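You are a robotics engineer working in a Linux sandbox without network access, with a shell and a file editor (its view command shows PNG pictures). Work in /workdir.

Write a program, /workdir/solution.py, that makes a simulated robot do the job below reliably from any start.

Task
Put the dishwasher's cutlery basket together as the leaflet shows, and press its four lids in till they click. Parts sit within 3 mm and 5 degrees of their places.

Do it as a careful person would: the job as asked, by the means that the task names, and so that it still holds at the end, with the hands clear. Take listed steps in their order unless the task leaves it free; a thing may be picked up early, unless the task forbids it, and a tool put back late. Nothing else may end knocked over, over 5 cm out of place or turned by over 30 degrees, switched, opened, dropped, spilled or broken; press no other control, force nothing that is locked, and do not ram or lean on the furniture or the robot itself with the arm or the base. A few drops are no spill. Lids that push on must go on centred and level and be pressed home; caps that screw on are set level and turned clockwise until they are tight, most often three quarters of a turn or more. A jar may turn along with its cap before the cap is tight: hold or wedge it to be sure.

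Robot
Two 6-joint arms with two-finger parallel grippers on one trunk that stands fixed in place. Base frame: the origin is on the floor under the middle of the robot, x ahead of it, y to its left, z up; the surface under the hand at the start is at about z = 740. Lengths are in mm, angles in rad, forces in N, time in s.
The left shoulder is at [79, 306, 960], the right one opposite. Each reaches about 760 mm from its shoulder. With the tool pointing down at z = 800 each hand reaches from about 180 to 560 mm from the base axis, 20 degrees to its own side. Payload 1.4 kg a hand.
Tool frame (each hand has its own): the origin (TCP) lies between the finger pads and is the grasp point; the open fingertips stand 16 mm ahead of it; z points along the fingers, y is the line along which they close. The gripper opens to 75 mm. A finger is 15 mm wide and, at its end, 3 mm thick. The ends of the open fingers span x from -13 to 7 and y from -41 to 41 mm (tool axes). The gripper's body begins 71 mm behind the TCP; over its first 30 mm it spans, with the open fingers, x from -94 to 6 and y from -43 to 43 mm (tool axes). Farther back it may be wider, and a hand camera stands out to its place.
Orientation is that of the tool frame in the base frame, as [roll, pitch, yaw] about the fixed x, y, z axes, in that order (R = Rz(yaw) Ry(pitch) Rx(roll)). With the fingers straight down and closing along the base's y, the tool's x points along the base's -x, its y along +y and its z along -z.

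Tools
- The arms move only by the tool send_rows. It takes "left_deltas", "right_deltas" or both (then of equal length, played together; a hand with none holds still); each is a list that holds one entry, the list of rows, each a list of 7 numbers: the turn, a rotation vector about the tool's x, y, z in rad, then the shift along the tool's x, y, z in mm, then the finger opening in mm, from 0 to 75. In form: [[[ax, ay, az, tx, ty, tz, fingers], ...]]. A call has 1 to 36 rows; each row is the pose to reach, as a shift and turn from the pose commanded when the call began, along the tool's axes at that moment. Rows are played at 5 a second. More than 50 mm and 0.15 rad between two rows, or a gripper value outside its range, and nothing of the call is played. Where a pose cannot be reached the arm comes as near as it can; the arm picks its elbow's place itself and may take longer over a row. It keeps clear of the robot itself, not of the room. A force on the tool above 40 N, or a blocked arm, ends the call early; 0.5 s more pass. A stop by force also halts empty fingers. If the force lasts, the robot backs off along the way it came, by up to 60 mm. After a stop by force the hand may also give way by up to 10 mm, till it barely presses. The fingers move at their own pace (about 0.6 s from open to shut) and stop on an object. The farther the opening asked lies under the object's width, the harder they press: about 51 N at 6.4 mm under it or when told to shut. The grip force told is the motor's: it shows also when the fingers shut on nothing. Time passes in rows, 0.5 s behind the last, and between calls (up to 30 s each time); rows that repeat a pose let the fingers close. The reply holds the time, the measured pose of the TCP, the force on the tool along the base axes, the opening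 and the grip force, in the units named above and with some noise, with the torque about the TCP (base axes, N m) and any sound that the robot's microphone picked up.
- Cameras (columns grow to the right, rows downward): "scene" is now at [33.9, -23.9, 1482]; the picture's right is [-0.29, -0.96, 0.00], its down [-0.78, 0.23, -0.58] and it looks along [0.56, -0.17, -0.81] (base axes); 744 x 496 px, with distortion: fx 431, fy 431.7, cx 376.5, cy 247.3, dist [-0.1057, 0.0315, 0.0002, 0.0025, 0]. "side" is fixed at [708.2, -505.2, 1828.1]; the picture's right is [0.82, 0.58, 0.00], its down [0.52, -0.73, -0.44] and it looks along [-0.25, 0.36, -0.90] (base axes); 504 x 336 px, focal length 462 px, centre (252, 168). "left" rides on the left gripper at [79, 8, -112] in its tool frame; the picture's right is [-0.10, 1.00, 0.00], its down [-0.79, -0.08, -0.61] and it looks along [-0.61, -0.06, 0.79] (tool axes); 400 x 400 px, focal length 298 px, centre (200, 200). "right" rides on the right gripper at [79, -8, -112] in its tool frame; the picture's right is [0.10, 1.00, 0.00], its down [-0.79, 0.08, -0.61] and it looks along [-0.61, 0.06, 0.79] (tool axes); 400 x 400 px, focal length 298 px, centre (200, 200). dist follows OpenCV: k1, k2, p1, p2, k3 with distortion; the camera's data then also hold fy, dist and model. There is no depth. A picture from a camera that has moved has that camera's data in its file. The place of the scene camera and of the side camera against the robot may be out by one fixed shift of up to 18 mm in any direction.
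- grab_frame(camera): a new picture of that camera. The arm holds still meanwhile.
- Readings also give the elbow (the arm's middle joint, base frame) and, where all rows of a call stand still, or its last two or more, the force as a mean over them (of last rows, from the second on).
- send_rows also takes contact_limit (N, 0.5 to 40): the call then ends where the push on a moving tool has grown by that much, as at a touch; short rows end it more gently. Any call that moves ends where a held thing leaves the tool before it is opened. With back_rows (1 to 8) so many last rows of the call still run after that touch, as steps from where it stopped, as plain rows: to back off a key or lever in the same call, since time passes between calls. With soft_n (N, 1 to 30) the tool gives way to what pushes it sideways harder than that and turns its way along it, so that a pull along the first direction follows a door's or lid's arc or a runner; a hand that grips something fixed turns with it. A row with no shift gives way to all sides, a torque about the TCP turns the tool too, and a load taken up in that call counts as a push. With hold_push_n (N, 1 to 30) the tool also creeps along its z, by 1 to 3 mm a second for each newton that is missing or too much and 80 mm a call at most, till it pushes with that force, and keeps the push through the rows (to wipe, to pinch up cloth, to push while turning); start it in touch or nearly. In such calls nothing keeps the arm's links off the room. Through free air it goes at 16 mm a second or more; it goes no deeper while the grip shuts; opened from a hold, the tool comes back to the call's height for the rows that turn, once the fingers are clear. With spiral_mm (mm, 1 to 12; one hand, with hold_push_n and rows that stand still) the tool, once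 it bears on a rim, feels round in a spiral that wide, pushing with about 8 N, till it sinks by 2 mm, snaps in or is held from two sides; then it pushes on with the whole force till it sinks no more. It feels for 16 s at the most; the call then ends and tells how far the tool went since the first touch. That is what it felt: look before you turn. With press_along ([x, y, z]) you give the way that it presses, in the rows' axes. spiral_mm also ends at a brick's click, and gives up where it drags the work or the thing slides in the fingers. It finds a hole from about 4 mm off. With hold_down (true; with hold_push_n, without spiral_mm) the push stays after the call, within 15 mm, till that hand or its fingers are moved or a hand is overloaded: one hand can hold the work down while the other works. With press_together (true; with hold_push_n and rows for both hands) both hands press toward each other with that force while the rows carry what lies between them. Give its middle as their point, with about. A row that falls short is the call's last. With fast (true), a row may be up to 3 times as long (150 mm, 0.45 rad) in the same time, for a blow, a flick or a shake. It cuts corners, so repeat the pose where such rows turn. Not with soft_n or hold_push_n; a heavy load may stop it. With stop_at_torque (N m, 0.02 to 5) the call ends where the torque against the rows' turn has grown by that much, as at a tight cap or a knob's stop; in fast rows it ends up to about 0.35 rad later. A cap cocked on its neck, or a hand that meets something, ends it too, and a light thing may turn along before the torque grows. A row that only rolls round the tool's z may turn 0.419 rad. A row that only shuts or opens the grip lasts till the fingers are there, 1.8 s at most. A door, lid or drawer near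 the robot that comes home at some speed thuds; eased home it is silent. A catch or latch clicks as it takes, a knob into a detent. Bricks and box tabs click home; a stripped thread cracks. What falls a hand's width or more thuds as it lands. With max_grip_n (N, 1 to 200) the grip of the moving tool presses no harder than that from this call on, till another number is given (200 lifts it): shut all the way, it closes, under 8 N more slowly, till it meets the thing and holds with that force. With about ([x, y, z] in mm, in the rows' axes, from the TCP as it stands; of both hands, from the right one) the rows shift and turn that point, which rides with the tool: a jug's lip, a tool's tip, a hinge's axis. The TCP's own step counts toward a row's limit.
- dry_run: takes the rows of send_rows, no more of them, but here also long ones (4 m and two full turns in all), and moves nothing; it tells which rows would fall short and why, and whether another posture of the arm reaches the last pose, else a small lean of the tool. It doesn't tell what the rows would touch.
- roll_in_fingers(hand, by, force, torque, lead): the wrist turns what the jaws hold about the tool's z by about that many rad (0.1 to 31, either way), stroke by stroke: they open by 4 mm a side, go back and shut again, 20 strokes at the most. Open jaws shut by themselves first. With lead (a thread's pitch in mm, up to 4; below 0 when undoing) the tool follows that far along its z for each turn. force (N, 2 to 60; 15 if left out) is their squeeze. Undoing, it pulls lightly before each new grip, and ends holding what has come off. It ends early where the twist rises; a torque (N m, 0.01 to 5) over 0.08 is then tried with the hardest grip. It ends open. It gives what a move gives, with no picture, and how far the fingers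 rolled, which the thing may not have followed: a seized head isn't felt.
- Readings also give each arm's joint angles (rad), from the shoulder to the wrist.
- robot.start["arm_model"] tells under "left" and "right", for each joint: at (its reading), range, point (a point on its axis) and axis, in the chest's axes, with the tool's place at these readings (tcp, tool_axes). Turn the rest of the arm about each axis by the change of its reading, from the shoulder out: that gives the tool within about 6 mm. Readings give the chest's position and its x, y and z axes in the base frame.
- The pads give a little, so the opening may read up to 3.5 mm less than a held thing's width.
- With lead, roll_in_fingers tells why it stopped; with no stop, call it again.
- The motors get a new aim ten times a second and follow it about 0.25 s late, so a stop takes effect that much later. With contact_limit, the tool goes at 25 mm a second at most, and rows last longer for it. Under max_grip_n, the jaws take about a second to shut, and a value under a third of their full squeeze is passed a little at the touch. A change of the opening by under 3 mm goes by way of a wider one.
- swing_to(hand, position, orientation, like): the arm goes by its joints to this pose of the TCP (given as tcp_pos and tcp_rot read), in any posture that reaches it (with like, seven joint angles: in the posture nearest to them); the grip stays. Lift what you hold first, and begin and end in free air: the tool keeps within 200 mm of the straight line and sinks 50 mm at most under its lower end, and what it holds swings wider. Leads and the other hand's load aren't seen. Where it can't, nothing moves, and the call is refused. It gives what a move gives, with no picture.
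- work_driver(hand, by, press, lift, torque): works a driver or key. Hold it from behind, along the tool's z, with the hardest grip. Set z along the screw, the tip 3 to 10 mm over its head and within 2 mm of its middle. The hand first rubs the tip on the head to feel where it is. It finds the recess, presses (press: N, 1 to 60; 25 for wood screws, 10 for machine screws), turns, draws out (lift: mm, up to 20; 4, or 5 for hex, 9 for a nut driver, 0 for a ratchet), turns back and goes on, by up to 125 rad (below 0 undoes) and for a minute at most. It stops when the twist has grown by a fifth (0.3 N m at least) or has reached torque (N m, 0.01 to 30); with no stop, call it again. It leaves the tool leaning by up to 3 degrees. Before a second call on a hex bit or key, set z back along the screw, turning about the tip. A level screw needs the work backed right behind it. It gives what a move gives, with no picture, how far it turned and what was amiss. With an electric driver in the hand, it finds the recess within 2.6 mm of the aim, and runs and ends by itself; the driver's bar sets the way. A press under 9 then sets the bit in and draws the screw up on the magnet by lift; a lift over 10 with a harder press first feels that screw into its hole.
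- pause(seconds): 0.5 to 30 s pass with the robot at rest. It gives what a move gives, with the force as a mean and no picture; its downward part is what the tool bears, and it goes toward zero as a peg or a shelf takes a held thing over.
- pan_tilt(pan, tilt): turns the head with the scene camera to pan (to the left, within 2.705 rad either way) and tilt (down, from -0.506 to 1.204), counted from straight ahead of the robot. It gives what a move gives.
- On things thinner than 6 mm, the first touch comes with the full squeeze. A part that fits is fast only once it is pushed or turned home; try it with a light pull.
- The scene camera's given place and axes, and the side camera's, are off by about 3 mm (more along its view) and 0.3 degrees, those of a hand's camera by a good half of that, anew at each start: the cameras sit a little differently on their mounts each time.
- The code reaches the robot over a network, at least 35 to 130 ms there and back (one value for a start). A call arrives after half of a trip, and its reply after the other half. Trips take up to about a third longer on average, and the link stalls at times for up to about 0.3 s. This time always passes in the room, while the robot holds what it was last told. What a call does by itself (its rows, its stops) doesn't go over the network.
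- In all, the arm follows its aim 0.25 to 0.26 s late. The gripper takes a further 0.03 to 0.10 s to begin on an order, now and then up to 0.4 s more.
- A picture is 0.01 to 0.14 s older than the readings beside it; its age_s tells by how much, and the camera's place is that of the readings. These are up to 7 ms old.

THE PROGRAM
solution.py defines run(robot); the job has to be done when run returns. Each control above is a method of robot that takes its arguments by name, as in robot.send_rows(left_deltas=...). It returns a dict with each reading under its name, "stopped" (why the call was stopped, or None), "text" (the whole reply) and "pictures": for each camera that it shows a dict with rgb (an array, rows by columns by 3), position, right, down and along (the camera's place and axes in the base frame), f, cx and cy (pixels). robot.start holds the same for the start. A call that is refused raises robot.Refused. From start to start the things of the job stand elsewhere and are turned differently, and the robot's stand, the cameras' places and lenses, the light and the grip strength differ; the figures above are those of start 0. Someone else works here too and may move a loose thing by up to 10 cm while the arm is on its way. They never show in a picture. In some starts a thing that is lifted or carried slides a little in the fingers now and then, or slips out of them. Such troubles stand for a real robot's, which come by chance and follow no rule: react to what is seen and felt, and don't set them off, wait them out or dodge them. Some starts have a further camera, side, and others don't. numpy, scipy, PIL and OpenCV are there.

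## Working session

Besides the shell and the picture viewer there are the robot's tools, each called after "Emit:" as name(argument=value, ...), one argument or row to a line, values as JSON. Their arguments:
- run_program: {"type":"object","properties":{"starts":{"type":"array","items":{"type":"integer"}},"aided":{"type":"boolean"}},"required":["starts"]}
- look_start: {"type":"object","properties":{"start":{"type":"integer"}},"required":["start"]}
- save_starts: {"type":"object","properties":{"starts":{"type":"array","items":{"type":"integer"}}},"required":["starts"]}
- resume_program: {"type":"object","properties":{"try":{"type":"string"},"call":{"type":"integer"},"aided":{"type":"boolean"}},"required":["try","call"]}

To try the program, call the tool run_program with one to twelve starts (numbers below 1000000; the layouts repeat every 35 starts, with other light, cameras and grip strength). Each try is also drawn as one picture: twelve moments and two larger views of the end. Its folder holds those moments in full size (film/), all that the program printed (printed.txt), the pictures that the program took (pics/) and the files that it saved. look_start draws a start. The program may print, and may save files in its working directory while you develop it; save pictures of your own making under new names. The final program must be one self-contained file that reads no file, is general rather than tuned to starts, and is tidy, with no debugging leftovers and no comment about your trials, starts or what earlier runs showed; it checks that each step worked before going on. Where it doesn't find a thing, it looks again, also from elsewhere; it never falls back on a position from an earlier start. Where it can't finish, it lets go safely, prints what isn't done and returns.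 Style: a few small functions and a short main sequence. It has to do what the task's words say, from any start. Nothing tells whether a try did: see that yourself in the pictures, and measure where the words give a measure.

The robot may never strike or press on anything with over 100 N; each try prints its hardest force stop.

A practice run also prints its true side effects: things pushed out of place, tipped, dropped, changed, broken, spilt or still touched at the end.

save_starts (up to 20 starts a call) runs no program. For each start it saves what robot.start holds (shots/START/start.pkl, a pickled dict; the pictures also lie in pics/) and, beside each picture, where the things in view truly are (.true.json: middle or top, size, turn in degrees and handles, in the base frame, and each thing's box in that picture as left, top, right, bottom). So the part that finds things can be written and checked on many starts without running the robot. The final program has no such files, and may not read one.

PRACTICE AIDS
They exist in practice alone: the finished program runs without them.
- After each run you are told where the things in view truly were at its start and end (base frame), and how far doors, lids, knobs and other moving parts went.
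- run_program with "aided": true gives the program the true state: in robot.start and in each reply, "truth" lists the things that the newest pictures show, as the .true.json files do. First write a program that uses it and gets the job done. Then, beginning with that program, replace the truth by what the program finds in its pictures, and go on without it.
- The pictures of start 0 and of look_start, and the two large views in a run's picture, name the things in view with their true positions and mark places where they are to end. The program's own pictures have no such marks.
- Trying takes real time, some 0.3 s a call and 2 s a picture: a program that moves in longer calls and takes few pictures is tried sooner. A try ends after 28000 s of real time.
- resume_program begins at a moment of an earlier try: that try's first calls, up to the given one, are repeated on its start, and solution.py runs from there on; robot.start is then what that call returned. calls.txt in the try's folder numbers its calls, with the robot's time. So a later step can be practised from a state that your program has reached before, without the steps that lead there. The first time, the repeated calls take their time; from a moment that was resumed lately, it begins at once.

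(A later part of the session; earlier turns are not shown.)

```bash
cd /workdir && ls && wc -l src/*.py && cat build.sh
```

```text
__pycache__
build.sh
cl.py
core.py
dev.py
devtools.py
ev.sh
ex.py
exp1.py
exp2.py
exp3.py
exp4.py
exp5.py
exp6.py
fake.py
fk.sh
fk2.sh
geo.py
kin.py
lay.py
lg.sh
mont.py
old
pics
runs
shapes.py
shots
solution.py
src
start0
sv.py
t1.py
t10.py
t11.py
t12.py
t13.py
t14.py
t15.py
t16.py
t17.py
t18.py
t19.py
t2.py
t20.py
t21.py
t22.py
t23.py
t24.py
t25.py
t26.py
t3.py
t4.py
t5.py
t6.py
t7.py
t8.py
t9.py
tl.sh
truth.json
up.py
v
vis.py
   87 src/a_geometry.py
  135 src/b_parts.py
  174 src/c_vision.py
  192 src/d_arm.py
  132 src/e_cell.py
  110 src/f_find.py
  442 src/g_job.py
   94 src/h_main.py
 1366 total
#!/bin/bash
# usage: build.sh [extra files]
cd /workdir; cat src/[a-z]_*.py "$@" > solution.py; python3 -m py_compile solution.py
```

```bash
cd /workdir && cat src/a_geometry.py src/b_parts.py src/c_vision.py
```

```text
import collections
import contextlib
import functools
import itertools
import re

import cv2
import numpy as np
from scipy.linalg import block_diag
from scipy.ndimage import gaussian_filter1d, maximum_filter
from scipy.spatial.transform import Rotation

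TABLE = 740.0
DEG = np.pi / 180


# ---------------------------------------------------------------- poses (4 x 4 matrices, singly or stacked)

def shift(x=0.0, y=0.0, z=0.0):
    T = np.tile(np.eye(4), np.broadcast(x, y, z).shape + (1, 1))
    T[..., 0, 3], T[..., 1, 3], T[..., 2, 3] = x, y, z
    return T


def turn(axis, angle):
    i, j = ('xyz'.index(axis) + 1) % 3, ('xyz'.index(axis) + 2) % 3
    T = np.tile(np.eye(4), np.shape(angle) + (1, 1))
    T[..., i, i], T[..., i, j], T[..., j, i], T[..., j, j] = np.cos(angle), -np.sin(angle), np.sin(angle), np.cos(angle)
    return T


def twist(x):
    T = shift(*np.moveaxis(np.asarray(x)[..., 3:], -1, 0))
    T[..., :3, :3] = Rotation.from_rotvec(np.asarray(x)[..., :3]).as_matrix()
    return T


def untwist(T):
    return np.concatenate([Rotation.from_matrix(T[..., :3, :3]).as_rotvec(), T[..., :3, 3]], -1)


def inv(T):
    return np.linalg.inv(T)


def apply(T, points):
    return np.asarray(points, float) @ np.swapaxes(T[..., :3, :3], -1, -2) + (T[..., None, :3, 3] if T.ndim > 2 else T[:3, 3])


def upright(T):
    """The pose on the table that is nearest to T."""
    return shift(*T[:2, 3], TABLE) @ turn('z', np.arctan2(T[1, 0], T[0, 0]))


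def downward(heading, lean):
    """Tool axes with the fingers down, the hand facing along heading and the tips leaning forward."""
    return turn('z', heading) @ turn('y', np.pi - np.asarray(lean))


# ---------------------------------------------------------------- arm kinematics

UPPER, FORE, CRANK, WRIST = 264.0, 252.2, 0.24, 74.0
FLANGE = shift(44, 0, 166.3)
STIFFNESS = np.array([80, 80, 80, 10, 10, 10])  # N m per rad
LOW, HIGH = np.array([-2.5, -1.53, 0.3, -1.536, -1.536, -2.059]), np.array([2.5, 2.06, 3.05, 1.536, 1.536, 2.059])


def forward(q):
    """Tool pose, seen from the shoulder, at joint angles q."""
    q = np.moveaxis(q, -1, 0)
    return (turn('z', q[0]) @ shift(x=20) @ turn('y', q[1]) @ shift(z=UPPER) @ turn('y', q[2] - CRANK) @ shift(z=FORE)
            @ turn('y', q[3] + CRANK) @ shift(z=WRIST) @ turn('x', q[4]) @ turn('z', q[5]) @ FLANGE)


def backward(T):
    """Joint angles for a tool pose seen from the shoulder, and the room (rad) left to the nearest limit."""
    wrist = T @ inv(FLANGE)
    pan = np.arctan2(wrist[..., 1, 3], wrist[..., 0, 3])
    M = turn('z', -pan) @ wrist
    pitch = np.arctan2(M[..., 0, 2], M[..., 2, 2]) % (2 * np.pi)
    out, up = M[..., 0, 3] - 20 - WRIST * np.sin(pitch), M[..., 2, 3] - WRIST * np.cos(pitch)
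    cosine = (out ** 2 + up ** 2 - UPPER ** 2 - FORE ** 2) / (2 * UPPER * FORE)
    bend = np.arccos(np.clip(cosine, -1, 1))
    lift = np.arctan2(out, up) - np.arctan2(FORE * np.sin(bend), UPPER + FORE * np.cos(bend))
    q = np.stack([pan, lift, bend + CRANK, pitch - lift - bend - CRANK, -np.arcsin(np.clip(M[..., 1, 2], -1, 1)),
                  np.arctan2(M[..., 1, 0], M[..., 1, 1])], -1)
    return q, np.minimum(np.minimum(q - LOW, HIGH - q).min(-1), 0.995 - cosine)


# ---------------------------------------------------------------- the parts, built of boxes about the middle of their underside

def box(x, y, z):
    return np.sort(np.array([x, y, z], float).T, axis=0)


def lattice(x, y, z, cells, bar=2.6, frame=4.0):
    whole, bars = box(x, y, z), []
    for axis in np.flatnonzero(cells):
        lo, hi = whole[:, axis]
        middles = np.linspace(lo + frame, hi - frame, cells[axis] + 1)[1:-1]
        for span in [(lo, lo + frame), (hi - frame, hi)] + [(m - bar / 2, m + bar / 2) for m in middles]:
            bars.append(whole.copy())
            bars[-1][:, axis] = span
    return bars


def mirrored(boxes, *axes):
    for axis in axes:
        boxes = boxes + [np.sort(b * (1 - 2 * np.eye(3)[axis]), axis=0) for b in boxes]
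    return boxes


def pinch(x, y, z, heading, leans):
    """Tool poses with the fingertips at a point of a part."""
    return shift(x, y, z) @ downward(heading * DEG, np.array(leans) * DEG) @ shift(z=-16)


def both_ways(poses):
    """Every part looks the same when turned half round."""
    return (np.asarray(poses)[..., None, :, :] @ turn('z', np.array([0, np.pi]))).reshape(-1, 4, 4)


class Kind:
    """Fine boxes for seeing, coarse ones for keeping clear, ways to hold it, and the seats that it offers."""

    def __init__(self, name, boxes, solids, grips=(), width=0.0, seats=()):
        self.name, self.boxes, self.solids, self.grips = name, boxes, solids, np.array(grips)
        self.width, self.seats = width, seats
        self.half = np.max(solids, (0, 1)) * (1, 1, 0)


PLATE = (-1.5, 1.5)
DIVIDER = Kind('divider',
               lattice((-51.5, 51.5), PLATE, (0, 41), (10, 0, 3)) + mirrored(lattice((2.5, 51.5), PLATE, (41, 83), (4, 0, 4)), 0),
               [box((-51.5, 51.5), PLATE, (0, 83))], pinch(-18, 0, 56, 0, range(5, 31, 5)), 3)
HANDLE = Kind('handle',
              lattice((-97.5, 97.5), PLATE, (43, 92), (20, 0, 4)) + [box((-39, 39), (-4.5, 4.5), (122, 133.5))]
              + mirrored(lattice((2.5, 46.75), PLATE, (0, 43), (4, 0, 4)) + lattice((51.75, 97.5), PLATE, (0, 43), (4, 0, 4))
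                         + [box((28, 36), PLATE, (92, 122))], 0),
              [box((-97.5, 97.5), PLATE, (0, 92)), box((-39, 39), (-5, 5), (92, 134))], pinch(-75, 0, 66, 0, (20, 25, 30)), 3)
LID = Kind('lid', lattice((-45.5, 45.5), (-24.4, 24.4), (0, 8), (6, 1, 0)) + [box((-3.25, 3.25), (-12, 12), (8, 22))]
           + mirrored([box((-45.5, 45.5), (5.45, 8.2), (1.4, 6.6))], 1),
           [box((-45.5, 45.5), (-24.5, 24.5), (0, 8)), box((-3.25, 3.25), (-12, 12), (8, 22))],
           [*pinch(0, 6, 11.5, 90, (5, 13, 21)), *pinch(0, -6, 11.5, 90, (22, 30))], 6.5)
RACK = Kind('rack', [box((-40, 40), (-62, 62), (0, 6))] + mirrored([box((-40, 40), y, (6, 22)) for y in ((2, 38), (42, 62))], 1),
            [box((-40, 40), (-62, 62), (0, 22))], seats=[(DIVIDER, shift(0, y, 6)) for y in (-40, 0, 40)])
STAND = Kind('stand', [box((-80, 80), (-22, 22), (0, 6))] + mirrored([box((-80, 80), (2, 22), (6, 22))], 1),
             [box((-80, 80), (-22, 22), (0, 22))], seats=[(HANDLE, shift(z=6))])
BASKET = Kind('basket',
              lattice((-101, 101), (-55, 55), (0, 3), (24, 13, 0))
              + mirrored(lattice((-101, 101), (52.5, 55), (3, 83), (20, 0, 7)) + [box((-101, 101), (52.5, 55), (83, 95))], 1)
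              + mirrored(lattice((98.5, 101), (-52.5, 52.5), (3, 83), (0, 10, 7)) + [box((98.5, 101), (-55, 55), (83, 95))], 0)
              + mirrored([box((2.1, 4.6), (48, 52.5), (3, 92)), box((44.65, 47.15), (48, 52.5), (3, 83)),
                          box((51.35, 53.85), (48, 52.5), (3, 83)), box((94, 98.5), (2.1, 4.6), (3, 83)),
                          box((4.6, 20), (48.5, 52.5), (82, 86)), box((94.5, 98.5), (20, 52.5), (82, 86))], 0, 1),
              mirrored([box((-101, 101), (52.5, 55), (0, 95)), box((98.5, 101), (-55, 55), (0, 95))], 0, 1),
              [grip for side in (-1, 1) for at in ((-74, side * 53.75, 83, 0), (side * 99.75, -14, 87, 90))
               for grip in pinch(*at, (10, 20, 30))], 2.5,
              [(DIVIDER, shift(x, 0, 3) @ turn('z', np.pi / 2)) for x in (-49.25, 0, 49.25)] + [(HANDLE, shift(z=3))]
              + [(LID, shift(x, y, 87)) for x in (-51.5, 51.5) for y in (-27, 27)])


STEP, PIECE = 1.5, 20.0


class Shape:
    """A kind with some of its seats filled: its boxes, and points along their edges, grouped in short pieces."""

    def __init__(self, kind, filled):
        bodies = [(kind, np.eye(4))] + [kind.seats[i] for i in filled]
        self.boxes, self.solids = (np.vstack([np.sort(apply(T, getattr(k, name)), axis=1) for k, T in bodies]) for name in ('boxes', 'solids'))
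        self.points = np.vstack([apply(T, edges(k)[0]) for k, T in bodies])
        self.tangent, self.u, self.v = np.concatenate([edges(k)[1] @ T[:3, :3].T for k, T in bodies], 1)
        self.piece = np.concatenate([edges(k)[2] * 9 + i for i, (k, _) in enumerate(bodies)])
        self.long = np.bincount(self.piece)[self.piece] * STEP > .88 * PIECE
        self.skin = np.vstack([edge_points(b, 8.0)[:, :3] for b in self.solids])


@functools.cache
def edges(kind):
    """Points on a kind's outer edges; the edge's direction and its faces' normals at each; the piece that it belongs to."""
    rows = np.unique(np.vstack([edge_points(b, STEP) for b in kind.boxes]), axis=0)
    tangent, u, v = (np.eye(3)[(rows[:, 3].astype(int) + i) % 3] for i in range(3))
    u, v, keep = u * rows[:, 4:5], v * rows[:, 5:6], np.ones(len(rows), bool)
    for probe in rows[:, :3] + .1 * np.array([u + v, u - v, v - u]):
        for b in kind.boxes:
            keep &= ~((probe > b[0]) & (probe < b[1])).all(1)
    key = np.c_[np.where(tangent > 0, np.round(rows[:, :3] / PIECE), rows[:, :3]), rows[:, 3:]][keep]
    return rows[keep, :3], np.array([tangent, u, v])[:, keep], np.unique(key, axis=0, return_inverse=True)[1].ravel()


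def edge_points(b, step):
    """Rows of x, y, z, the edge's axis and the outward signs of its two faces."""
    rows = []
    for axis, side_j, side_k in itertools.product(range(3), (0, 1), (0, 1)):
        j, k = (axis + 1) % 3, (axis + 2) % 3
        ticks = (np.arange(np.ceil(b[0, axis] / step - .3), np.floor(b[1, axis] / step - .7) + 1) + .5) * step
        rows.append(np.tile([0., 0, 0, axis, 2 * side_j - 1, 2 * side_k - 1], (len(ticks), 1)))
        rows[-1][:, axis], rows[-1][:, j], rows[-1][:, k] = ticks, b[side_j, j], b[side_k, k]
    return np.vstack(rows)


@functools.cache
def shape_of(kind, filled=frozenset()):
    return Shape(kind, filled)


def finger(opening, side):
    """Points on the four long edges of a finger, in the tool frame."""
    return np.array([(x, side * (opening / 2 + y), 16 - h) for h in range(0, 76, 5) for x in (5, -3 - 1.1 * h) for y in (0, 3 + .3 * h)])


@functools.cache
def hand(opening):
    bodies = (box((-94, 6), (-43, 43), (-101, -71)), box((65, 108), (-25, 25), (-140, -106)), box((-84, -4), (-40, 40), (-200, -150)))
    return np.vstack([finger(opening, 1), finger(opening, -1)] + [edge_points(b, 14.0)[:, :3] for b in bodies])


def gap(points, boxes):
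    """The least distance from a set of points (or from each of several sets) to some boxes."""
    points = points[..., None, :]
    return np.sqrt(((points - np.clip(points, boxes[:, 0], boxes[:, 1])) ** 2).sum(-1).min((-1, -2)))


# ---------------------------------------------------------------- seeing: the parts' edges are fitted to the hand cameras' pictures

def hidden(boxes, eye, points):
    slope = (1 / (points - eye + 1e-9)).astype(np.float32)
    corners = (boxes - eye).astype(np.float32)
    enter = np.zeros((len(points), len(boxes)), np.float32)
    leave = np.ones_like(enter)
    for axis in range(3):
        a, b = np.outer(slope[:, axis], corners[:, 0, axis]), np.outer(slope[:, axis], corners[:, 1, axis])
        enter, leave = np.maximum(enter, np.minimum(a, b)), np.minimum(leave, np.maximum(a, b))
    return (enter < leave).any(1)


class View:
    """A hand camera's picture, with the arm's joint readings at that time. All poses here are in that hand's tool frame."""

    def __init__(self, picture, arm):
        self.rgb, self.arm, self.q, self.mount = picture['rgb'], arm, arm.q, arm.mount
        self.focal, self.centre = picture['f'], np.array([picture['cx'], picture['cy']]) - .5
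        light = np.log(self.rgb.astype(np.float32) + 15)
        grey = cv2.GaussianBlur(light.mean(2), (0, 0), .6)
        tint = cv2.GaussianBlur(light[..., 0] - light[..., 2], (0, 0), .8) * 1.5
        slope = np.dstack([cv2.Sobel(plane, cv2.CV_32F, dx, 1 - dx, ksize=1) for plane in (grey, tint) for dx in (1, 0)])
        energy = cv2.GaussianBlur((slope ** 2).sum(2), (0, 0), 2.5)
        self.free = np.ones(grey.shape, np.uint8)
        self.free[int(self.project([[6, 0, -62]])[0, 1]):] = 0
        for side in (-1, 1):
            cv2.fillConvexPoly(self.free, cv2.convexHull(self.project(finger(arm.width, side)).astype(np.int32)), 0)
        self.free = cv2.erode(self.free, np.ones((7, 7), np.uint8), borderValue=0)
        self.slope = slope / np.sqrt(energy + .03 ** 2)[..., None] * self.free[..., None]
        blue = cv2.morphologyEx(cv2.GaussianBlur(-tint, (0, 0), 1), cv2.MORPH_CLOSE, np.ones((13, 13), np.uint8))
        self.grey, self.busy = grey, np.clip(np.log(cv2.erode(energy, np.ones((7, 7), np.uint8)) / .11 ** 2 + 1e-9), -1, 1)
        self.blue = np.minimum(np.clip((blue - .2) / .15, -1, 1), 2 * cv2.GaussianBlur(self.busy, (0, 0), 3) + 1)

    def tool(self, x=None):
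        return self.arm.pose(x, self.q)

    def relative(self, thing):
        """A thing's pose in this view, as a function of the belief."""
        return lambda x: inv(self.tool(x)) @ thing.pose(x)

    def share(self, thing):
        """How much of a thing lies within the picture."""
        return self.sees(apply(inv(self.tool()) @ thing.pose(), thing.shape.skin)).mean()

    def project(self, points):
        local = apply(inv(self.mount), points)
        return local[..., :2] / np.maximum(local[..., 2:], 1) * self.focal + self.centre

    def sees(self, points):
        pixel = np.clip(np.round(self.project(points)), 0, np.array(self.free.shape[::-1]) - 1).astype(int)
        return self.free[pixel[..., 1], pixel[..., 0]] > 0

    def visible(self, shape, T, others=()):
        """Which edge points show, with other (shape, pose) pairs in the way."""
        eye = self.mount[:3, 3]
        to_eye = apply(inv(T), eye) - shape.points
        points = apply(T, shape.points + .05 * (shape.u + shape.v))
        shown = (((to_eye * shape.u).sum(1) > 0) | ((to_eye * shape.v).sum(1) > 0)) & self.sees(points)
        for body, place in [*others, (shape, T)]:
            local_eye, local = apply(inv(place), eye), apply(inv(place), points)
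            behind = shown & hidden(np.array([[body.boxes.min((0, 1)), body.boxes.max((0, 1))]]), local_eye, local)
            shown[behind] = ~hidden(body.boxes, local_eye, local[behind])
        return np.flatnonzero(shown)

    def profiles(self, shape, T, shown, reach):
        """Per piece of edge: contrast against sideways offset, that offset's rate with the pose, and a weight."""
        shown = shown[np.argsort(shape.piece[shown], kind='stable')]
        points = shape.points[shown]
        pixel = self.project(apply(T, points))
        along = (self.project(apply(T, points + .1 * shape.tangent[shown])) - pixel) * 10 * STEP
        length = np.linalg.norm(along, axis=1) + 1e-9
        normal = (along[:, ::-1] * [-1, 1] / length[:, None]).astype(np.float32)
        rate = ((self.project(apply(T @ twist(np.eye(6) * 1e-4), points)) - pixel) * normal).sum(2).T * 1e4
        offsets = np.arange(-reach, reach + .1, .5, dtype=np.float32)
        found = cv2.remap(self.slope, pixel[:, None].astype(np.float32) + offsets[:, None] * normal[:, None], None, cv2.INTER_LINEAR)
        across = found[..., 0::2] * normal[:, None, :1] + found[..., 1::2] * normal[:, None, 1:]
        starts = np.flatnonzero(np.diff(shape.piece[shown], prepend=-1))
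        share = (length / np.repeat(np.add.reduceat(length, starts), np.diff(starts, append=len(length)))).astype(np.float32)
        strength = np.minimum((np.add.reduceat(across * share[:, None, None], starts) ** 2).sum(2), 2)
        strength -= gaussian_filter1d(strength, 8, axis=1, mode='reflect')
        cell = tuple(np.clip(pixel[:, ::-1], 0, np.array(self.free.shape) - 1).astype(int).T)
        crowd = np.zeros(self.free.shape, np.float32)
        np.add.at(crowd, cell, length)
        weight = np.add.reduceat(length / np.maximum(cv2.GaussianBlur(crowd, (0, 0), 2)[cell] * 5, 1), starts) / 30
        return strength, np.add.reduceat(rate * share[:, None], starts), weight


def climb(profiles, spread, start, x, blurs, keep):
    """Lets a swarm of pose changes x climb the edge profiles; gives the best distinct ones with their scores."""
    strength, rate, weight = profiles
    rate, weight = (rate @ spread).astype(np.float32), weight.astype(np.float32)
    reach, base = (strength.shape[1] - 1) / 4, np.arange(len(weight), dtype=np.int32) * strength.shape[1]

    def judge(x):
        at = np.clip(2 * (x.astype(np.float32) @ rate.T + reach), 0, 4 * reach - .01)
        index = at.astype(np.int32)
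        at -= index
        index += base
        value = (smooth[index] * (1 - at) + smooth[index + 1] * at) @ weight - .5 * ((x + start) ** 2).sum(1)
        return value, ((slope[index] * (1 - at) + slope[index + 1] * at) * weight) @ rate - (x + start)

    for blur in blurs:
        smooth = gaussian_filter1d(strength, 2 * blur + .1, axis=1, mode='constant')
        slope = np.gradient(smooth, .5, axis=1)
        curve = np.abs(np.gradient(slope, .5, axis=1)).mean(1) @ weight / weight.sum()
        smooth, slope = smooth.ravel(), slope.ravel()
        solve, gain = inv((rate.T * weight) @ rate * curve + np.eye(6)), np.ones((len(x), 1))
        score, uphill = judge(x)
        for _ in range(7):
            trial = x + gain * (uphill @ solve)
            new_score, new_uphill = judge(trial)
            better = (new_score > score)[:, None]
            x, uphill, gain = np.where(better, trial, x), np.where(better, new_uphill, uphill), gain * np.where(better, 1.5, .3)
            score = np.maximum(score, new_score)
        best = np.argsort(-score)[:max(len(x) // 2, keep)]
        x, score = x[best], score[best]
    picks = []
    for i in range(len(x)):
        if len(picks) < keep and (np.abs((x[picks] - x[i]) @ rate.T).mean(1) > .7).all():
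            picks.append(i)
    return start + x[picks], score[picks]


def fingertip_offset(views):
    """By how many pixels the shut fingertips stand off their place in some views."""
    grey, shifts = np.max([view.grey for view in views], 0), np.mgrid[-12:12:.25, -12:12:.25].reshape(2, -1).T

    def light(out):
        outline = [(5.7, side * (1.5 + .2 * h + out), 16 - h) for side in (-1, 1) for h in range(1, 21)]
        outline += [(5.7 + out, y, 16 + out) for y in np.linspace(-1, 1, 12)]
        return cv2.remap(grey, (views[0].project(outline) + shifts[:, None]).astype(np.float32), None, cv2.INTER_CUBIC).sum(1)
    return shifts[np.argmax(light(.4) - light(-.4))]


Fit = collections.namedtuple('Fit', 'pose score quality noise')


def fit(view, shape, guess, cov, others, random):
    """The pose near guess (whose error has covariance cov) at which the shape's edges best match the picture."""
    spread, zero = np.linalg.cholesky(cov), np.zeros(6)

    def polish(x, shown, size, count):
        profiles = view.profiles(shape, guess @ twist(spread @ x), shown, 10)
        rate = profiles[1] @ spread
        steps = random.normal(size=(count, 6)) @ np.linalg.cholesky(inv(rate.T @ rate / len(rate) * 6 / size ** 2 + np.eye(6))).T
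        steps[0] = 0
        xs, scores = climb(profiles, spread, x, steps, (.6, .3, 0), 1)
        return scores[0], xs[0], profiles

    shown, starts = view.visible(shape, guess, others), [zero]
    outline = shown[shape.long[shown]]
    if len(outline) > 20:
        scatter = np.median(np.linalg.norm(view.profiles(shape, guess, outline, 1)[1] @ spread, axis=1))
        profiles = view.profiles(shape, guess, outline, int(np.clip(3 * scatter + 5, 8, 60)))
        for blurs in ((3, 1.5, .7), (1.5, .7)):
            starts += list(climb(profiles, spread, zero, random.normal(size=(300, 6)), blurs, 3)[0])
    if len(shown) > 20:
        x = max((polish(x, shown, 3, 60) for x in starts), key=lambda result: result[0])[1]
        shown = view.visible(shape, guess @ twist(spread @ x), others)
    if len(shown) <= 20:
        return Fit(guess, 0.0, 0.0, cov)
    score, x, (_, rate, weight) = polish(polish(x, shown, 3, 100)[1], shown, .5, 4)
    noise = inv((rate.T * weight) @ rate * min(1, 20 / weight.sum()) + inv(doubt(30, 100)))
    return Fit(guess @ twist(spread @ x), score, score / weight.sum(), noise)


def doubt(degrees, mm, about=(0, 0, 0)):
    """Covariance of a pose that may be turned (about a point) and shifted by so much along each axis."""
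    spread = np.diag(np.r_[np.ones(3) * degrees * DEG, np.ones(3) * mm])
    spread[3:, :3] = np.cross(about, spread[:3, :3]).T
    return spread @ spread.T
```

```bash
cd /workdir && cat src/d_arm.py src/e_cell.py
```

```text
# ---------------------------------------------------------------- what is believed about the arms' errors and the things' places

class Belief:
    """A Kalman filter over rows of six numbers: each corrects a pose or an arm's joint readings."""

    def __init__(self):
        self.x, self.cov = np.zeros((0, 6)), np.zeros((0, 0))

    def add(self, cov):
        self.x, self.cov = np.vstack([self.x, np.zeros(6)]), block_diag(self.cov, cov)
        return len(self.x) - 1

    def loosen(self, row, cov, forget=False):
        span = slice(6 * row, 6 * row + 6)
        if forget:
            self.x[row] = self.cov[span] = self.cov[:, span] = 0
        self.cov[span, span] += cov

    def predict(self, model, x):
        nudged = x + np.eye(x.size).reshape(-1, *x.shape) * 1e-5
        return model(x), untwist(inv(model(x)) @ model(nudged)).T * 1e5

    def absorb(self, model, seen, noise):
        x = self.x
        for _ in range(3):
            pose, rate = self.predict(model, x)
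            gain = self.cov @ rate.T @ inv(rate @ self.cov @ rate.T + noise)
            x = self.x + (gain @ (untwist(inv(pose) @ seen) + rate @ (x - self.x).ravel())).reshape(-1, 6)
        cov = self.cov - gain @ rate @ self.cov
        self.x, self.cov = x, (cov + cov.T) / 2


def resting(degrees, mm):
    """The doubt about a thing that stands level on the table."""
    return doubt([.05, .05, degrees], [mm, mm, .1])


class Thing:
    """A thing on the table."""

    def __init__(self, belief, kind, filled):
        self.belief, self.kind, self.filled = belief, kind, frozenset(filled)
        self.origin, self.row = np.eye(4), belief.add(resting(10, 30))

    def put(self, place, cov):
        self.origin = place
        self.belief.loosen(self.row, cov, forget=True)

    def pose(self, x=None):
        return self.origin @ twist((self.belief.x if x is None else x)[..., self.row, :])

    @property
    def shape(self):
        return shape_of(self.kind, self.filled)


class Load:
    """A part in a hand. Its row of the belief tells how it has slid, in the tool frame."""

    def __init__(self, arm, part, grip, bound_for):
        self.arm, self.part, self.kind, self.shape = arm, part, part.kind, shape_of(part.kind)
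        self.origin, self.row, self.bound_for, self.tries = inv(grip), arm.load_row, bound_for, 0
        arm.belief.loosen(self.row, doubt([.4, 1, .4], [.7, .3, .7]), forget=True)

    def pose(self, x=None):
        return self.arm.pose(x) @ twist((self.arm.belief.x if x is None else x)[..., self.row, :]) @ self.origin

    @property
    def grip(self):
        return inv(self.pose()) @ self.arm.pose()


# ---------------------------------------------------------------- an arm

EMPTY = .9  # mm: fingers nearer together than this hold nothing


class Trouble(Exception):
    pass


def between(a, b, step=8.0):
    """Poses on the straight way from a (left out) to b."""
    way = untwist(inv(a) @ b)
    count = int(max(np.linalg.norm(way[3:]) / step, np.linalg.norm(way[:3]) / step * 200)) + 1
    return a @ twist(np.outer(np.arange(1, count + 1) / count, way))


def apart(a, b):
    """The distance (mm) and the angle (degrees) between two poses."""
    cosine = ((a[..., :3, :3] * b[..., :3, :3]).sum((-1, -2)) - 1) / 2
    return np.linalg.norm((a - b)[..., :3, 3], axis=-1), np.arccos(np.clip(cosine, -1, 1)) / DEG


class Arm:
    def __init__(self, robot, belief, name, side):
        self.robot, self.belief, self.name, self.side = robot, belief, name, side
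        self.shoulder = shift(*robot.start['chest position']) @ shift(60, 300 * side)
        self.rows = [belief.add(doubt(.1, 2)), belief.add(np.eye(6) * .035 ** 2), belief.add(doubt(.4, 2.5))]
        self.lag, self.bias = np.array([3.3, 12.5, 7, 5, 6.3, 5]) / 1000, np.array([0, -1, -3, 0, 0, 0]) / 1000
        self.opening, self.clicked, self.load, self.load_row = 75.0, False, None, belief.add(doubt(1, 1))
        self.read(robot.start)
        self.aim = self.q
        picture = robot.start['pictures'][name]
        self.mount = inv(self.shoulder @ forward(self.q)) @ shift(*picture['position'])
        self.mount[:3, :3] = self.mount[:3, :3] @ Rotation.from_matrix(np.c_[picture['right'], picture['down'], picture['along']]).as_matrix()

    def read(self, reply):
        tool = shift(*reply[self.name + '_tcp_pos'])
        tool[:3, :3] = Rotation.from_euler('xyz', reply[self.name + '_tcp_rot']).as_matrix()
        self.reply, self.q, self.width = reply, backward(inv(self.shoulder) @ tool)[0], reply[self.name + '_grip_width']
        self.clicked |= bool(re.search('heard:.*(snap|click)', reply['text']))

    def pose(self, x=None, q=None):
        """Where the tool truly is at the joint readings q."""
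        base, joints, tool = np.moveaxis((self.belief.x if x is None else x)[..., self.rows, :], -2, 0)
        return self.shoulder @ twist(base) @ forward((self.q if q is None else q) + joints) @ twist(tool)

    def solve(self, poses):
        base, joints, tool = self.belief.x[self.rows]
        q, room = backward(inv(self.shoulder @ twist(base)) @ poses @ inv(twist(tool)))
        return q - joints, room

    def send(self, aims):
        """Plays joint aims as rows; tells whether all of them were played."""
        poses = [self.shoulder @ forward(self.aim)]
        for pose in self.shoulder @ forward(aims):
            mm, degrees = apart(poses[-1], pose)
            poses += list(between(poses[-1], pose, 25)) if mm > 48 or degrees > 8.4 else [pose]
        for first in range(0, len(poses) - 1, 36):
            deltas = untwist(inv(poses[first]) @ np.array(poses[first + 1:first + 37]))
            self.read(self.robot.send_rows(**{self.name + '_deltas': [[[*map(float, row), float(self.opening)] for row in deltas]]}))
            cut_short = bool(self.reply['stopped']) or 'out of reach' in self.reply['text']
            self.aim = self.q if cut_short else aims[-1]
            if self.load and self.width < EMPTY:
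                raise Trouble(f'the {self.load.kind.name} slipped out of the {self.name} hand')
            if cut_short:
                return False
        return True

    def follow(self, path, push=None):
        """Follows joint angles, leading each joint by its friction. In free air that lead is learnt; in touch the load is pushed down (N)."""
        path = np.clip(np.vstack([path, path[-1]]), LOW + .03, HIGH - .03)
        self.belief.loosen(self.rows[1], np.eye(6) * (.0005 ** 2 + .004 ** 2 * np.abs(path[-1] - self.q).max()))
        if push:
            heights = (self.pose(q=self.q + np.eye(7, 6, -1) * 1e-5) @ inv(self.load.grip))[:, 2, 3]
            path = path - (heights[1:] - heights[0]) * 100 * push / STIFFNESS
        steps = np.diff(np.vstack([self.q, path]), axis=0) / .002
        ways = np.array(list(itertools.accumulate(steps, lambda way, step: np.clip(way + step, -1, 1), initial=np.zeros(6)))[1:])
        before = self.q, self.aim  #DBG
        done = self.send(path + self.bias + self.lag * ways)
        JOINTS(self.name, *before, path, ways[-1], self.aim, self.q, push, self.load is not None)  #DBG
        if done and push is None:
            short = np.clip(path[-1] - self.q, -.01, .01) * np.abs(ways[-1])
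            self.lag, self.bias = np.clip(self.lag + .1 * short * ways[-1], .002, .02), np.clip(self.bias + .1 * short, -.02, .02)
        return done

    def path(self, poses, step=8.0):
        """Joint angles along straight lines through some poses."""
        path, room = self.solve(np.vstack([between(a, b, step) for a, b in zip(poses, poses[1:])]))
        if room[-1] < 0:
            raise Trouble('a pose is out of reach')
        return path

    def line(self, *goals, step=8.0, push=None):
        return self.follow(self.path([self.pose(), *goals], step), push)

    def settle(self, goal, mm=1.0, step=8.0):
        for _ in range(3):
            self.line(goal, step=step)
            if apart(self.pose(), goal)[0] < mm:
                break

    def rise(self, mm):
        """Straight up, as far as the arm reaches."""
        path, room = self.solve(between(self.pose(), shift(z=mm) @ self.pose(), 12))
        path = path[np.cumprod(room > .02) > 0]
        if len(path):
            self.follow(path)

    def fingers(self, opening):
        self.opening = opening
        self.send(np.array([self.aim] * 3))

    def align(self, views):
        """Corrects the camera's place on the hand by where the shut fingertips show."""
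        self.mount[:3, 3] -= self.mount[:3, :2] @ fingertip_offset(views) * apply(inv(self.mount), (5.7, 0, 16))[2] / views[0].focal

    def look(self):
        return View(self.robot.grab_frame(camera=self.name)['pictures'][self.name], self)


# ---------------------------------------------------------------- the work cell: both arms and the things on the table

BEAM = [box((0, 158), (-450, 450), (TABLE, 862))]
BODY = shape_of(Kind('robot', BEAM, BEAM + mirrored([box((0, 125), (245, 355), (862, 1020))], 1)))
ROOM = np.vstack([BODY.solids, [box((-2000, 2000), (-2000, 2000), (0, TABLE))]])
WHOLE_HAND = np.array([box((-100, 110), (-50, 50), (-260, 16))])
LIKENESS = {BASKET: (.17, .16), RACK: (.4, .28), STAND: (.33, .23), LID: (.42, .3), DIVIDER: (.3, .25), HANDLE: (.3, .25)}  # near, far


class Cell:
    def __init__(self, robot):
        self.belief, self.things, self.area, self.setbacks, self.failed = Belief(), [], None, 0, []
        self.arms = [Arm(robot, self.belief, 'left', 1), Arm(robot, self.belief, 'right', -1)]
        self.missing = [Thing(self.belief, *entry) for entry in [(BASKET, ()), (RACK, (0, 1, 2)), (STAND, (0,))] + [(LID, ())] * 4]

    def all(self, kind):
        return [thing for thing in self.things if thing.kind is kind]

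    @property
    def basket(self):
        return self.all(BASKET)[0]

    def other(self, arm):
        return self.arms[1 - self.arms.index(arm)]

    def whim(self, *shape):
        """Random numbers that grow with each setback, so that a plan that failed gives way to others."""
        return self.setbacks * np.random.default_rng(self.setbacks).random(shape)

    def clearance(self, points, but=()):
        return np.min([gap(points, ROOM)] + [gap(apply(inv(t.pose()), points), t.shape.solids) for t in self.things if t not in but], 0)

    def leeway(self, arm, tools, opening, but=()):
        """The hand's least clearance at some poses. The robot judges its own body by the readings, and keeps a margin from it."""
        as_read = arm.shoulder @ forward(arm.solve(tools)[0])
        margin = max(8 - 2 * self.setbacks, -3)
        return min(self.clearance(apply(tools, hand(opening)), but).min(), gap(apply(as_read, hand(opening)), BODY.solids).min() - margin)

    def route(self, arm, pose):
        """Joint angles to a pose, in an arc that clears everything if there is one; and by how much it keeps its distance."""
        goal, room = arm.solve(pose)
        if room < 0:
            raise Trouble('a pose is out of reach')
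        other, length = self.other(arm), apart(arm.pose(), pose)[0]
        body = np.vstack([hand(arm.opening)] + ([apply(inv(arm.load.grip), arm.load.shape.skin)] if arm.load else []))
        time = np.linspace(0, 1, int(max(np.abs(goal - arm.q).max() / .085, length / 30)) + 4)
        share, best = time ** 2 * (3 - 2 * time), (None, -np.inf)
        for arc in (0, 0), (.08, 0), (.16, 0), (0, .2), (.25, 0), (0, .4), (.35, 0), (.2, .3), (0, .6), (.5, 0), (.3, .5), (.3, -.3):
            path = np.clip(arm.q + np.outer(share, goal - arm.q) - np.outer(np.sin(np.pi * time), (0, *arc, 0, 0, 0)), LOW, HIGH)
            points = apply(arm.pose(q=path), body)
            gaps = np.minimum(self.clearance(points), gap(apply(inv(other.pose()), points), WHOLE_HAND))
            spare = (gaps - np.minimum(35, np.minimum(gaps[0] + .2 * length * share, gaps[-1] + .2 * length * (1 - share)))).min()
            best = max(best, (path[1:], spare), key=lambda pair: pair[1])
            if spare > -3:
                break
        return best

    def travel(self, arm, *goals, roughly=False):
        """Goes by the joints to the first goal, and straight on to the others."""
        path, spare = self.route(arm, goals[0])
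        if spare < -10:
            arm.rise(60)
            path, spare = self.route(arm, goals[0])
        LOG('travel', arm.name, fmt(goals[0]), 'spare', round(spare, 1))  #DBG
        if not arm.follow(np.vstack([path] + ([arm.path(goals, 15)] if goals[1:] else []))) and not roughly:
            raise Trouble(f'the {arm.name} arm was stopped on its way')

    def park(self, arm):
        home = shift(260, 400 * arm.side, 1000) @ downward(0, 0)
        if apart(arm.pose(), home)[0] > 60:
            self.travel(arm, home)

    def vantage(self, arm, point, distance, facing):
        """An easy and free pose from which the camera sees a point past the fingers, if possible along a given line."""
        point, other = np.asarray(point, float), self.other(arm)
        ahead = np.arctan2(*(point - arm.shoulder[:3, 3])[1::-1])
        swing, lean, far = (grid.ravel() for grid in np.meshgrid(np.arange(-75, 76, 15), np.arange(-10, 46, 5), np.arange(.7, 1.25, .1)))
        ray = np.array([-.4, 0, .917])
        tools = shift(*point) @ downward(ahead + swing * DEG, lean * DEG) @ shift(*-(arm.mount[:3, 3] + np.outer(far * distance, ray)).T)
        room = arm.solve(tools)[1]
        merit = 2 * np.minimum(room, .2) - np.abs(far - 1) - np.abs(swing) / 400 - np.abs(lean - 10) / 150
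        if facing is not None:
            merit += 1.5 * np.abs(tools[:, :3, :3] @ ray @ facing)
        for i in np.argsort(-merit):
            points = apply(tools[i], hand(arm.opening))
            if (room[i] > .05 and points[:, 2].min() > TABLE + 160 and self.clearance(points) > 45
                    and gap(apply(inv(other.pose()), points), WHOLE_HAND) > 60 and self.route(arm, tools[i])[1] > -10):
                return tools[i]

    def glance(self, arm, point, distance, facing=None):
        """A view of a point from a vantage; None if the arm has none."""
        if not arm.load:
            arm.opening = 0.0
        tool = self.vantage(arm, point, distance, facing)
        if tool is not None:
            self.travel(arm, tool, roughly=True)
            return arm.look()

    def match(self, view, thing, tries=1):
        """Fits a thing where it is believed to be; each further try sets out from near the best fit so far."""
        guess, rate = self.belief.predict(view.relative(thing), self.belief.x)
        bodies = self.things + [arm.load for arm in self.arms if arm.load]
        others = [(body.shape, inv(view.tool()) @ body.pose()) for body in bodies if body is not thing] + [(BODY, inv(view.tool()))]
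        cov, random = 2 * rate @ self.belief.cov @ rate.T + doubt(.3, 1), np.random.default_rng(0)
        found = fit(view, thing.shape, guess, cov, others, random)
        for jump in random.multivariate_normal(np.zeros(6), cov / 2, tries - 1):
            found = max(found, fit(view, thing.shape, found.pose @ twist(jump), cov, others, random), key=lambda each: each.score)
        SHOW(self, view.arm, view, thing, found, view.relative(thing))  #DBG
        return found

    def see(self, view, thing, tries=1):
        """Corrects the belief by a view of a thing; tells whether the thing was there."""
        found = self.match(view, thing, tries)
        there = found.quality > LIKENESS[thing.kind][int(apart(view.mount, found.pose)[0] > 330)] and found.score > 8
        if there:
            self.belief.absorb(view.relative(thing), found.pose, found.noise + doubt(.1, .3))
        return there

    def confirm(self, arm, thing):
        self.belief.loosen(thing.row, resting(2, 6) if thing.kind is LID else resting(.3, .7))
        view = arm.look()
        if not self.see(view, thing, 3 if thing.kind is LID else 1) and not self.see(view, thing, 4):
            self.lose(thing)
        return view

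    def lose(self, thing, why='is not where it was'):
        if thing.filled or thing.kind in (BASKET, LID):
            self.things.remove(thing)
            self.missing.append(thing)
        raise Trouble(f'the {thing.kind.name} {why}')
```

```bash
cd /workdir && cat src/f_find.py src/h_main.py
```

```text
# ---------------------------------------------------------------- finding the things

BENCH = np.array([(150, -420), (720, 420)])
SWEEPS = [(310, 200), (400, 100), (550, 190), (520, 0)], [(260, 90), (400, 310), (600, 100), (470, 170)]
CELL = 4.0


def evidence(cell, views, kind, spots):
    """For spots on the table: how much the views show blue (for a lid) or an upright lattice there, from -1 to 1."""
    total, count = 0, 0
    for view in views:
        free, to_tool = view.free.astype(np.float32), inv(view.tool())
        for thing in cell.things:
            for solid in thing.shape.solids:
                corners = view.project(apply(to_tool @ thing.pose(), list(itertools.product(*solid.T))))
                cv2.fillConvexPoly(free, cv2.convexHull(corners.astype(np.int32)), 0)
        cue = np.dstack([view.blue if kind is LID else view.busy, free])
        found = np.array([cv2.remap(cue, view.project(apply(to_tool, spots + (0, 0, z))).astype(np.float32), None, cv2.INTER_NEAREST)
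                          for z in ((6,) if kind is LID else (30, 48, 66, 82))])
        weight = found[..., 1].mean(0)
        total, count = total + weight * np.where(found[..., 1] > 0, found[..., 0], 1).min(0), count + weight
    return total / (count + .3)


@functools.cache
def stencils(shape):
    """For a shape turned in steps of 6 degrees: weights that are positive on its walls and negative around it."""
    x, y = np.mgrid[-33:34, -33:34] * CELL
    level = 60 if shape.solids[..., 2].max() > 60 else 4
    solids = shape.solids[shape.solids[:, 1, 2] > level]
    points = apply(turn('z', -np.arange(0, 360, 6) * DEG), np.c_[x.ravel(), y.ravel(), np.full(x.size, level)])[..., None, :]
    on = gap(points, solids) < 2.5
    around = np.abs(gap(points, np.array([[solids.min((0, 1)), solids.max((0, 1))]])) - 16) < 6
    return (on / on.sum(1, keepdims=True) - .6 * around / around.sum(1, keepdims=True)).reshape(-1, *x.shape)


def vacant(cell, place):
    """Whether a place's middle is well off every known thing."""
    return all(gap(apply(inv(t.pose()), [place[:3, 3]]), np.array([[-t.kind.half, t.kind.half]])) > 20 for t in cell.things)


def candidates(cell, views, thing, area, count):
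    """The likeliest places of a thing within an area, the same way round as it last stood."""
    turns = (round(untwist(upright(thing.pose()))[2] / DEG / 6) + np.arange(-15, 15)) % 60
    x, y = np.meshgrid(*(np.arange(*span, CELL) for span in area.T), indexing='ij')
    seen = evidence(cell, views, thing.kind, np.dstack([x, y, np.full(x.shape, TABLE)]))
    scores = np.array([cv2.filter2D(seen, -1, stencil, borderType=cv2.BORDER_CONSTANT) for stencil in stencils(thing.shape)[turns]])
    peaks = (scores == maximum_filter(scores, (5, 7, 7), mode=('wrap', 'nearest', 'nearest'))) & (scores > .35)
    k, i, j = np.argwhere(peaks)[np.argsort(-scores[peaks])].T
    return [place for place in shift(x[i, j], y[i, j], TABLE) @ turn('z', turns[k] * 6 * DEG) if vacant(cell, place)][:count]


def locate(cell, views, thing, area):
    """Searches some views for a thing whose place is unknown; tells whether it was found."""
    hits, last = [], thing.pose()
    for place in candidates(cell, views, thing, area, 5 if thing.kind is LID else 8):
        thing.put(place, resting(5, 7))
        nearest = sorted(views, key=lambda view: apart(view.tool(), place)[0] / 2000 - view.share(thing))
        fits = [(cell.match(view, thing), view) for view in nearest[:2] if view.share(thing) > .6]
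        fits = [(found.score * found.quality, found, view) for found, view in fits
                if found.quality > LIKENESS[thing.kind][1] and found.score > 6]
        hits += [max(fits, key=lambda hit: hit[0])] if fits else []
    thing.put(last, resting(10, 30))
    if hits:
        _, found, view = max(hits, key=lambda hit: hit[0])
        thing.put(upright(view.tool() @ found.pose), resting(10, 30))
        cell.belief.absorb(view.relative(thing), found.pose, found.noise + doubt(.3, 1))
        cell.missing.remove(thing)
        cell.things.append(thing)
        LOG('found', thing.kind.name, fmt(thing.pose()), round(found.score), round(found.quality, 2))  #DBG
    return bool(hits)


def study(cell, views, area):
    """Lets the known things in some views correct the belief, and searches each view for missing lids."""
    for view in views:
        cell.belief.loosen(view.arm.rows[1], np.eye(6) * .003 ** 2)
        for thing in cell.things:
            if view.share(thing) > .6:
                cell.see(view, thing, 3)
        all(locate(cell, [view], thing, area) for thing in list(cell.missing) if thing.kind is LID)


def survey(cell):
    """Looks where a lost thing was last seen, then over the whole bench and again from elsewhere, till everything is found."""
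    views, rounds = [], [([[(x, y * arm.side) for x, y in sweep] for arm in cell.arms], BENCH) for sweep in SWEEPS]
    if cell.area is not None:
        last = cell.missing[0].pose()[:2, 3]
        rounds.insert(0, ([[last, last + (-60, 60 * arm.side)] for arm in cell.arms], last + [[-150], [150]]))
    for points, area in rounds:
        for arm, aims in zip(cell.arms, points):
            if not arm.load:
                cell.park(cell.other(arm))
                fresh = [view for aim in aims if (view := cell.glance(arm, (*aim, TABLE), 400))]
                if len(fresh) > 2:
                    arm.align(fresh)
                views += fresh
                study(cell, fresh, area)
        for thing in [thing for thing in cell.missing if thing.kind is not LID]:
            if views and locate(cell, views, thing, area):
                for view in views:
                    if view.share(thing) > .6:
                        cell.see(view, thing)
        if not cell.missing:
            corners = np.vstack([footprint(thing.kind, thing.pose()) for thing in cell.things])[:, :2]
            cell.area = np.array([corners.min(0), corners.max(0)]) if cell.area is None else cell.area
            return
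    raise Trouble(f'the {cell.missing[0].kind.name} was not found')


# ---------------------------------------------------------------- the job

def still_due(cell):
    """The kinds of the parts that the basket still lacks, in the leaflet's order."""
    basket = next(thing for thing in cell.things + cell.missing if thing.kind is BASKET)
    return [kind for index, (kind, _) in enumerate(BASKET.seats) if index not in basket.filled]


def fetch(cell, kind):
    """Takes the next part up, or first brings the basket or a lid to where the arms can work with it."""
    parts, basket = supply(cell, kind), cell.basket.pose()[None]
    if not parts:
        raise Trouble(f'no {kind.name} is left to take')
    if plan := drag_plan(cell):
        return draw_basket(cell, *plan)
    for index in hardest_first(cell, parts):
        if plan := seating_plan(cell, parts, index):
            return take(cell, *plan[:3], index)
        if any(set_aside(cell, lid, basket, [index], True) for lid in cell.all(kind)):
            return
    if not any(set_aside(cell, lid, basket, [index], False) for lid in cell.all(kind)):
        cell.failed.clear()
        cell.lose(parts[0].thing, 'is out of reach')
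    cell.setbacks += 1


def step(cell):
    """Does whatever is due next."""
    arm = next((arm for arm in cell.arms if arm.load), None)
    if cell.missing:
        survey(cell)
    elif arm is None:
        fetch(cell, still_due(cell)[0])
    elif arm.load.tries < 4 and (seat := seat_for(cell, arm)):
        insert(cell, arm, *seat)
    else:
        arm.load.tries, cell.setbacks = 0, cell.setbacks + 1
        put_back(cell, arm)


def back_off(cell):
    """After a mishap: notes what has slipped out, lets go of what is held by mistake and lifts the hands clear."""
    for arm in cell.arms:
        if arm.load and arm.width < EMPTY:
            if arm.load.kind is LID:
                arm.load.part.thing.put(upright(arm.load.pose()), resting(10, 30))
                cell.missing.append(arm.load.part.thing)
            arm.load = None
        if not arm.load and arm.width > EMPTY and not arm.opening:
            arm.fingers(arm.width + 15)
        height = (arm.load or arm).pose()[2, 3] - TABLE
        if height < 150:
            arm.rise(160 - height)


def set_down(arm):
    """Lets a held part sink till it rests on something, and lets go."""
    above = np.inf
    while (height := arm.load.pose()[2, 3] - TABLE) < above - 4 and height > 2:
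        above = height
        arm.rise(-min(height, 12))
    release(arm)


def finish(cell):
    """Leaves both hands empty and clear."""
    for arm in cell.arms:
        with contextlib.suppress(Trouble):
            if arm.load and not cell.missing:
                put_back(cell, arm)
        with contextlib.suppress(Trouble):
            if arm.load:
                set_down(arm)
            cell.park(arm)


def run(robot):
    cell = Cell(robot)
    for _ in range(100):
        if cell.setbacks > 8 or not still_due(cell):
            break
        try:
            step(cell)
        except (Trouble, robot.Refused) as trouble:
            print('trouble:', trouble)
            LOG('TROUBLE', trouble)  #DBG
            cell.setbacks += 1
            with contextlib.suppress(Trouble):
                back_off(cell)
    finish(cell)
    due = still_due(cell)
    print('not put in: ' + ', '.join(kind.name for kind in due) if due else 'the basket is put together')
```

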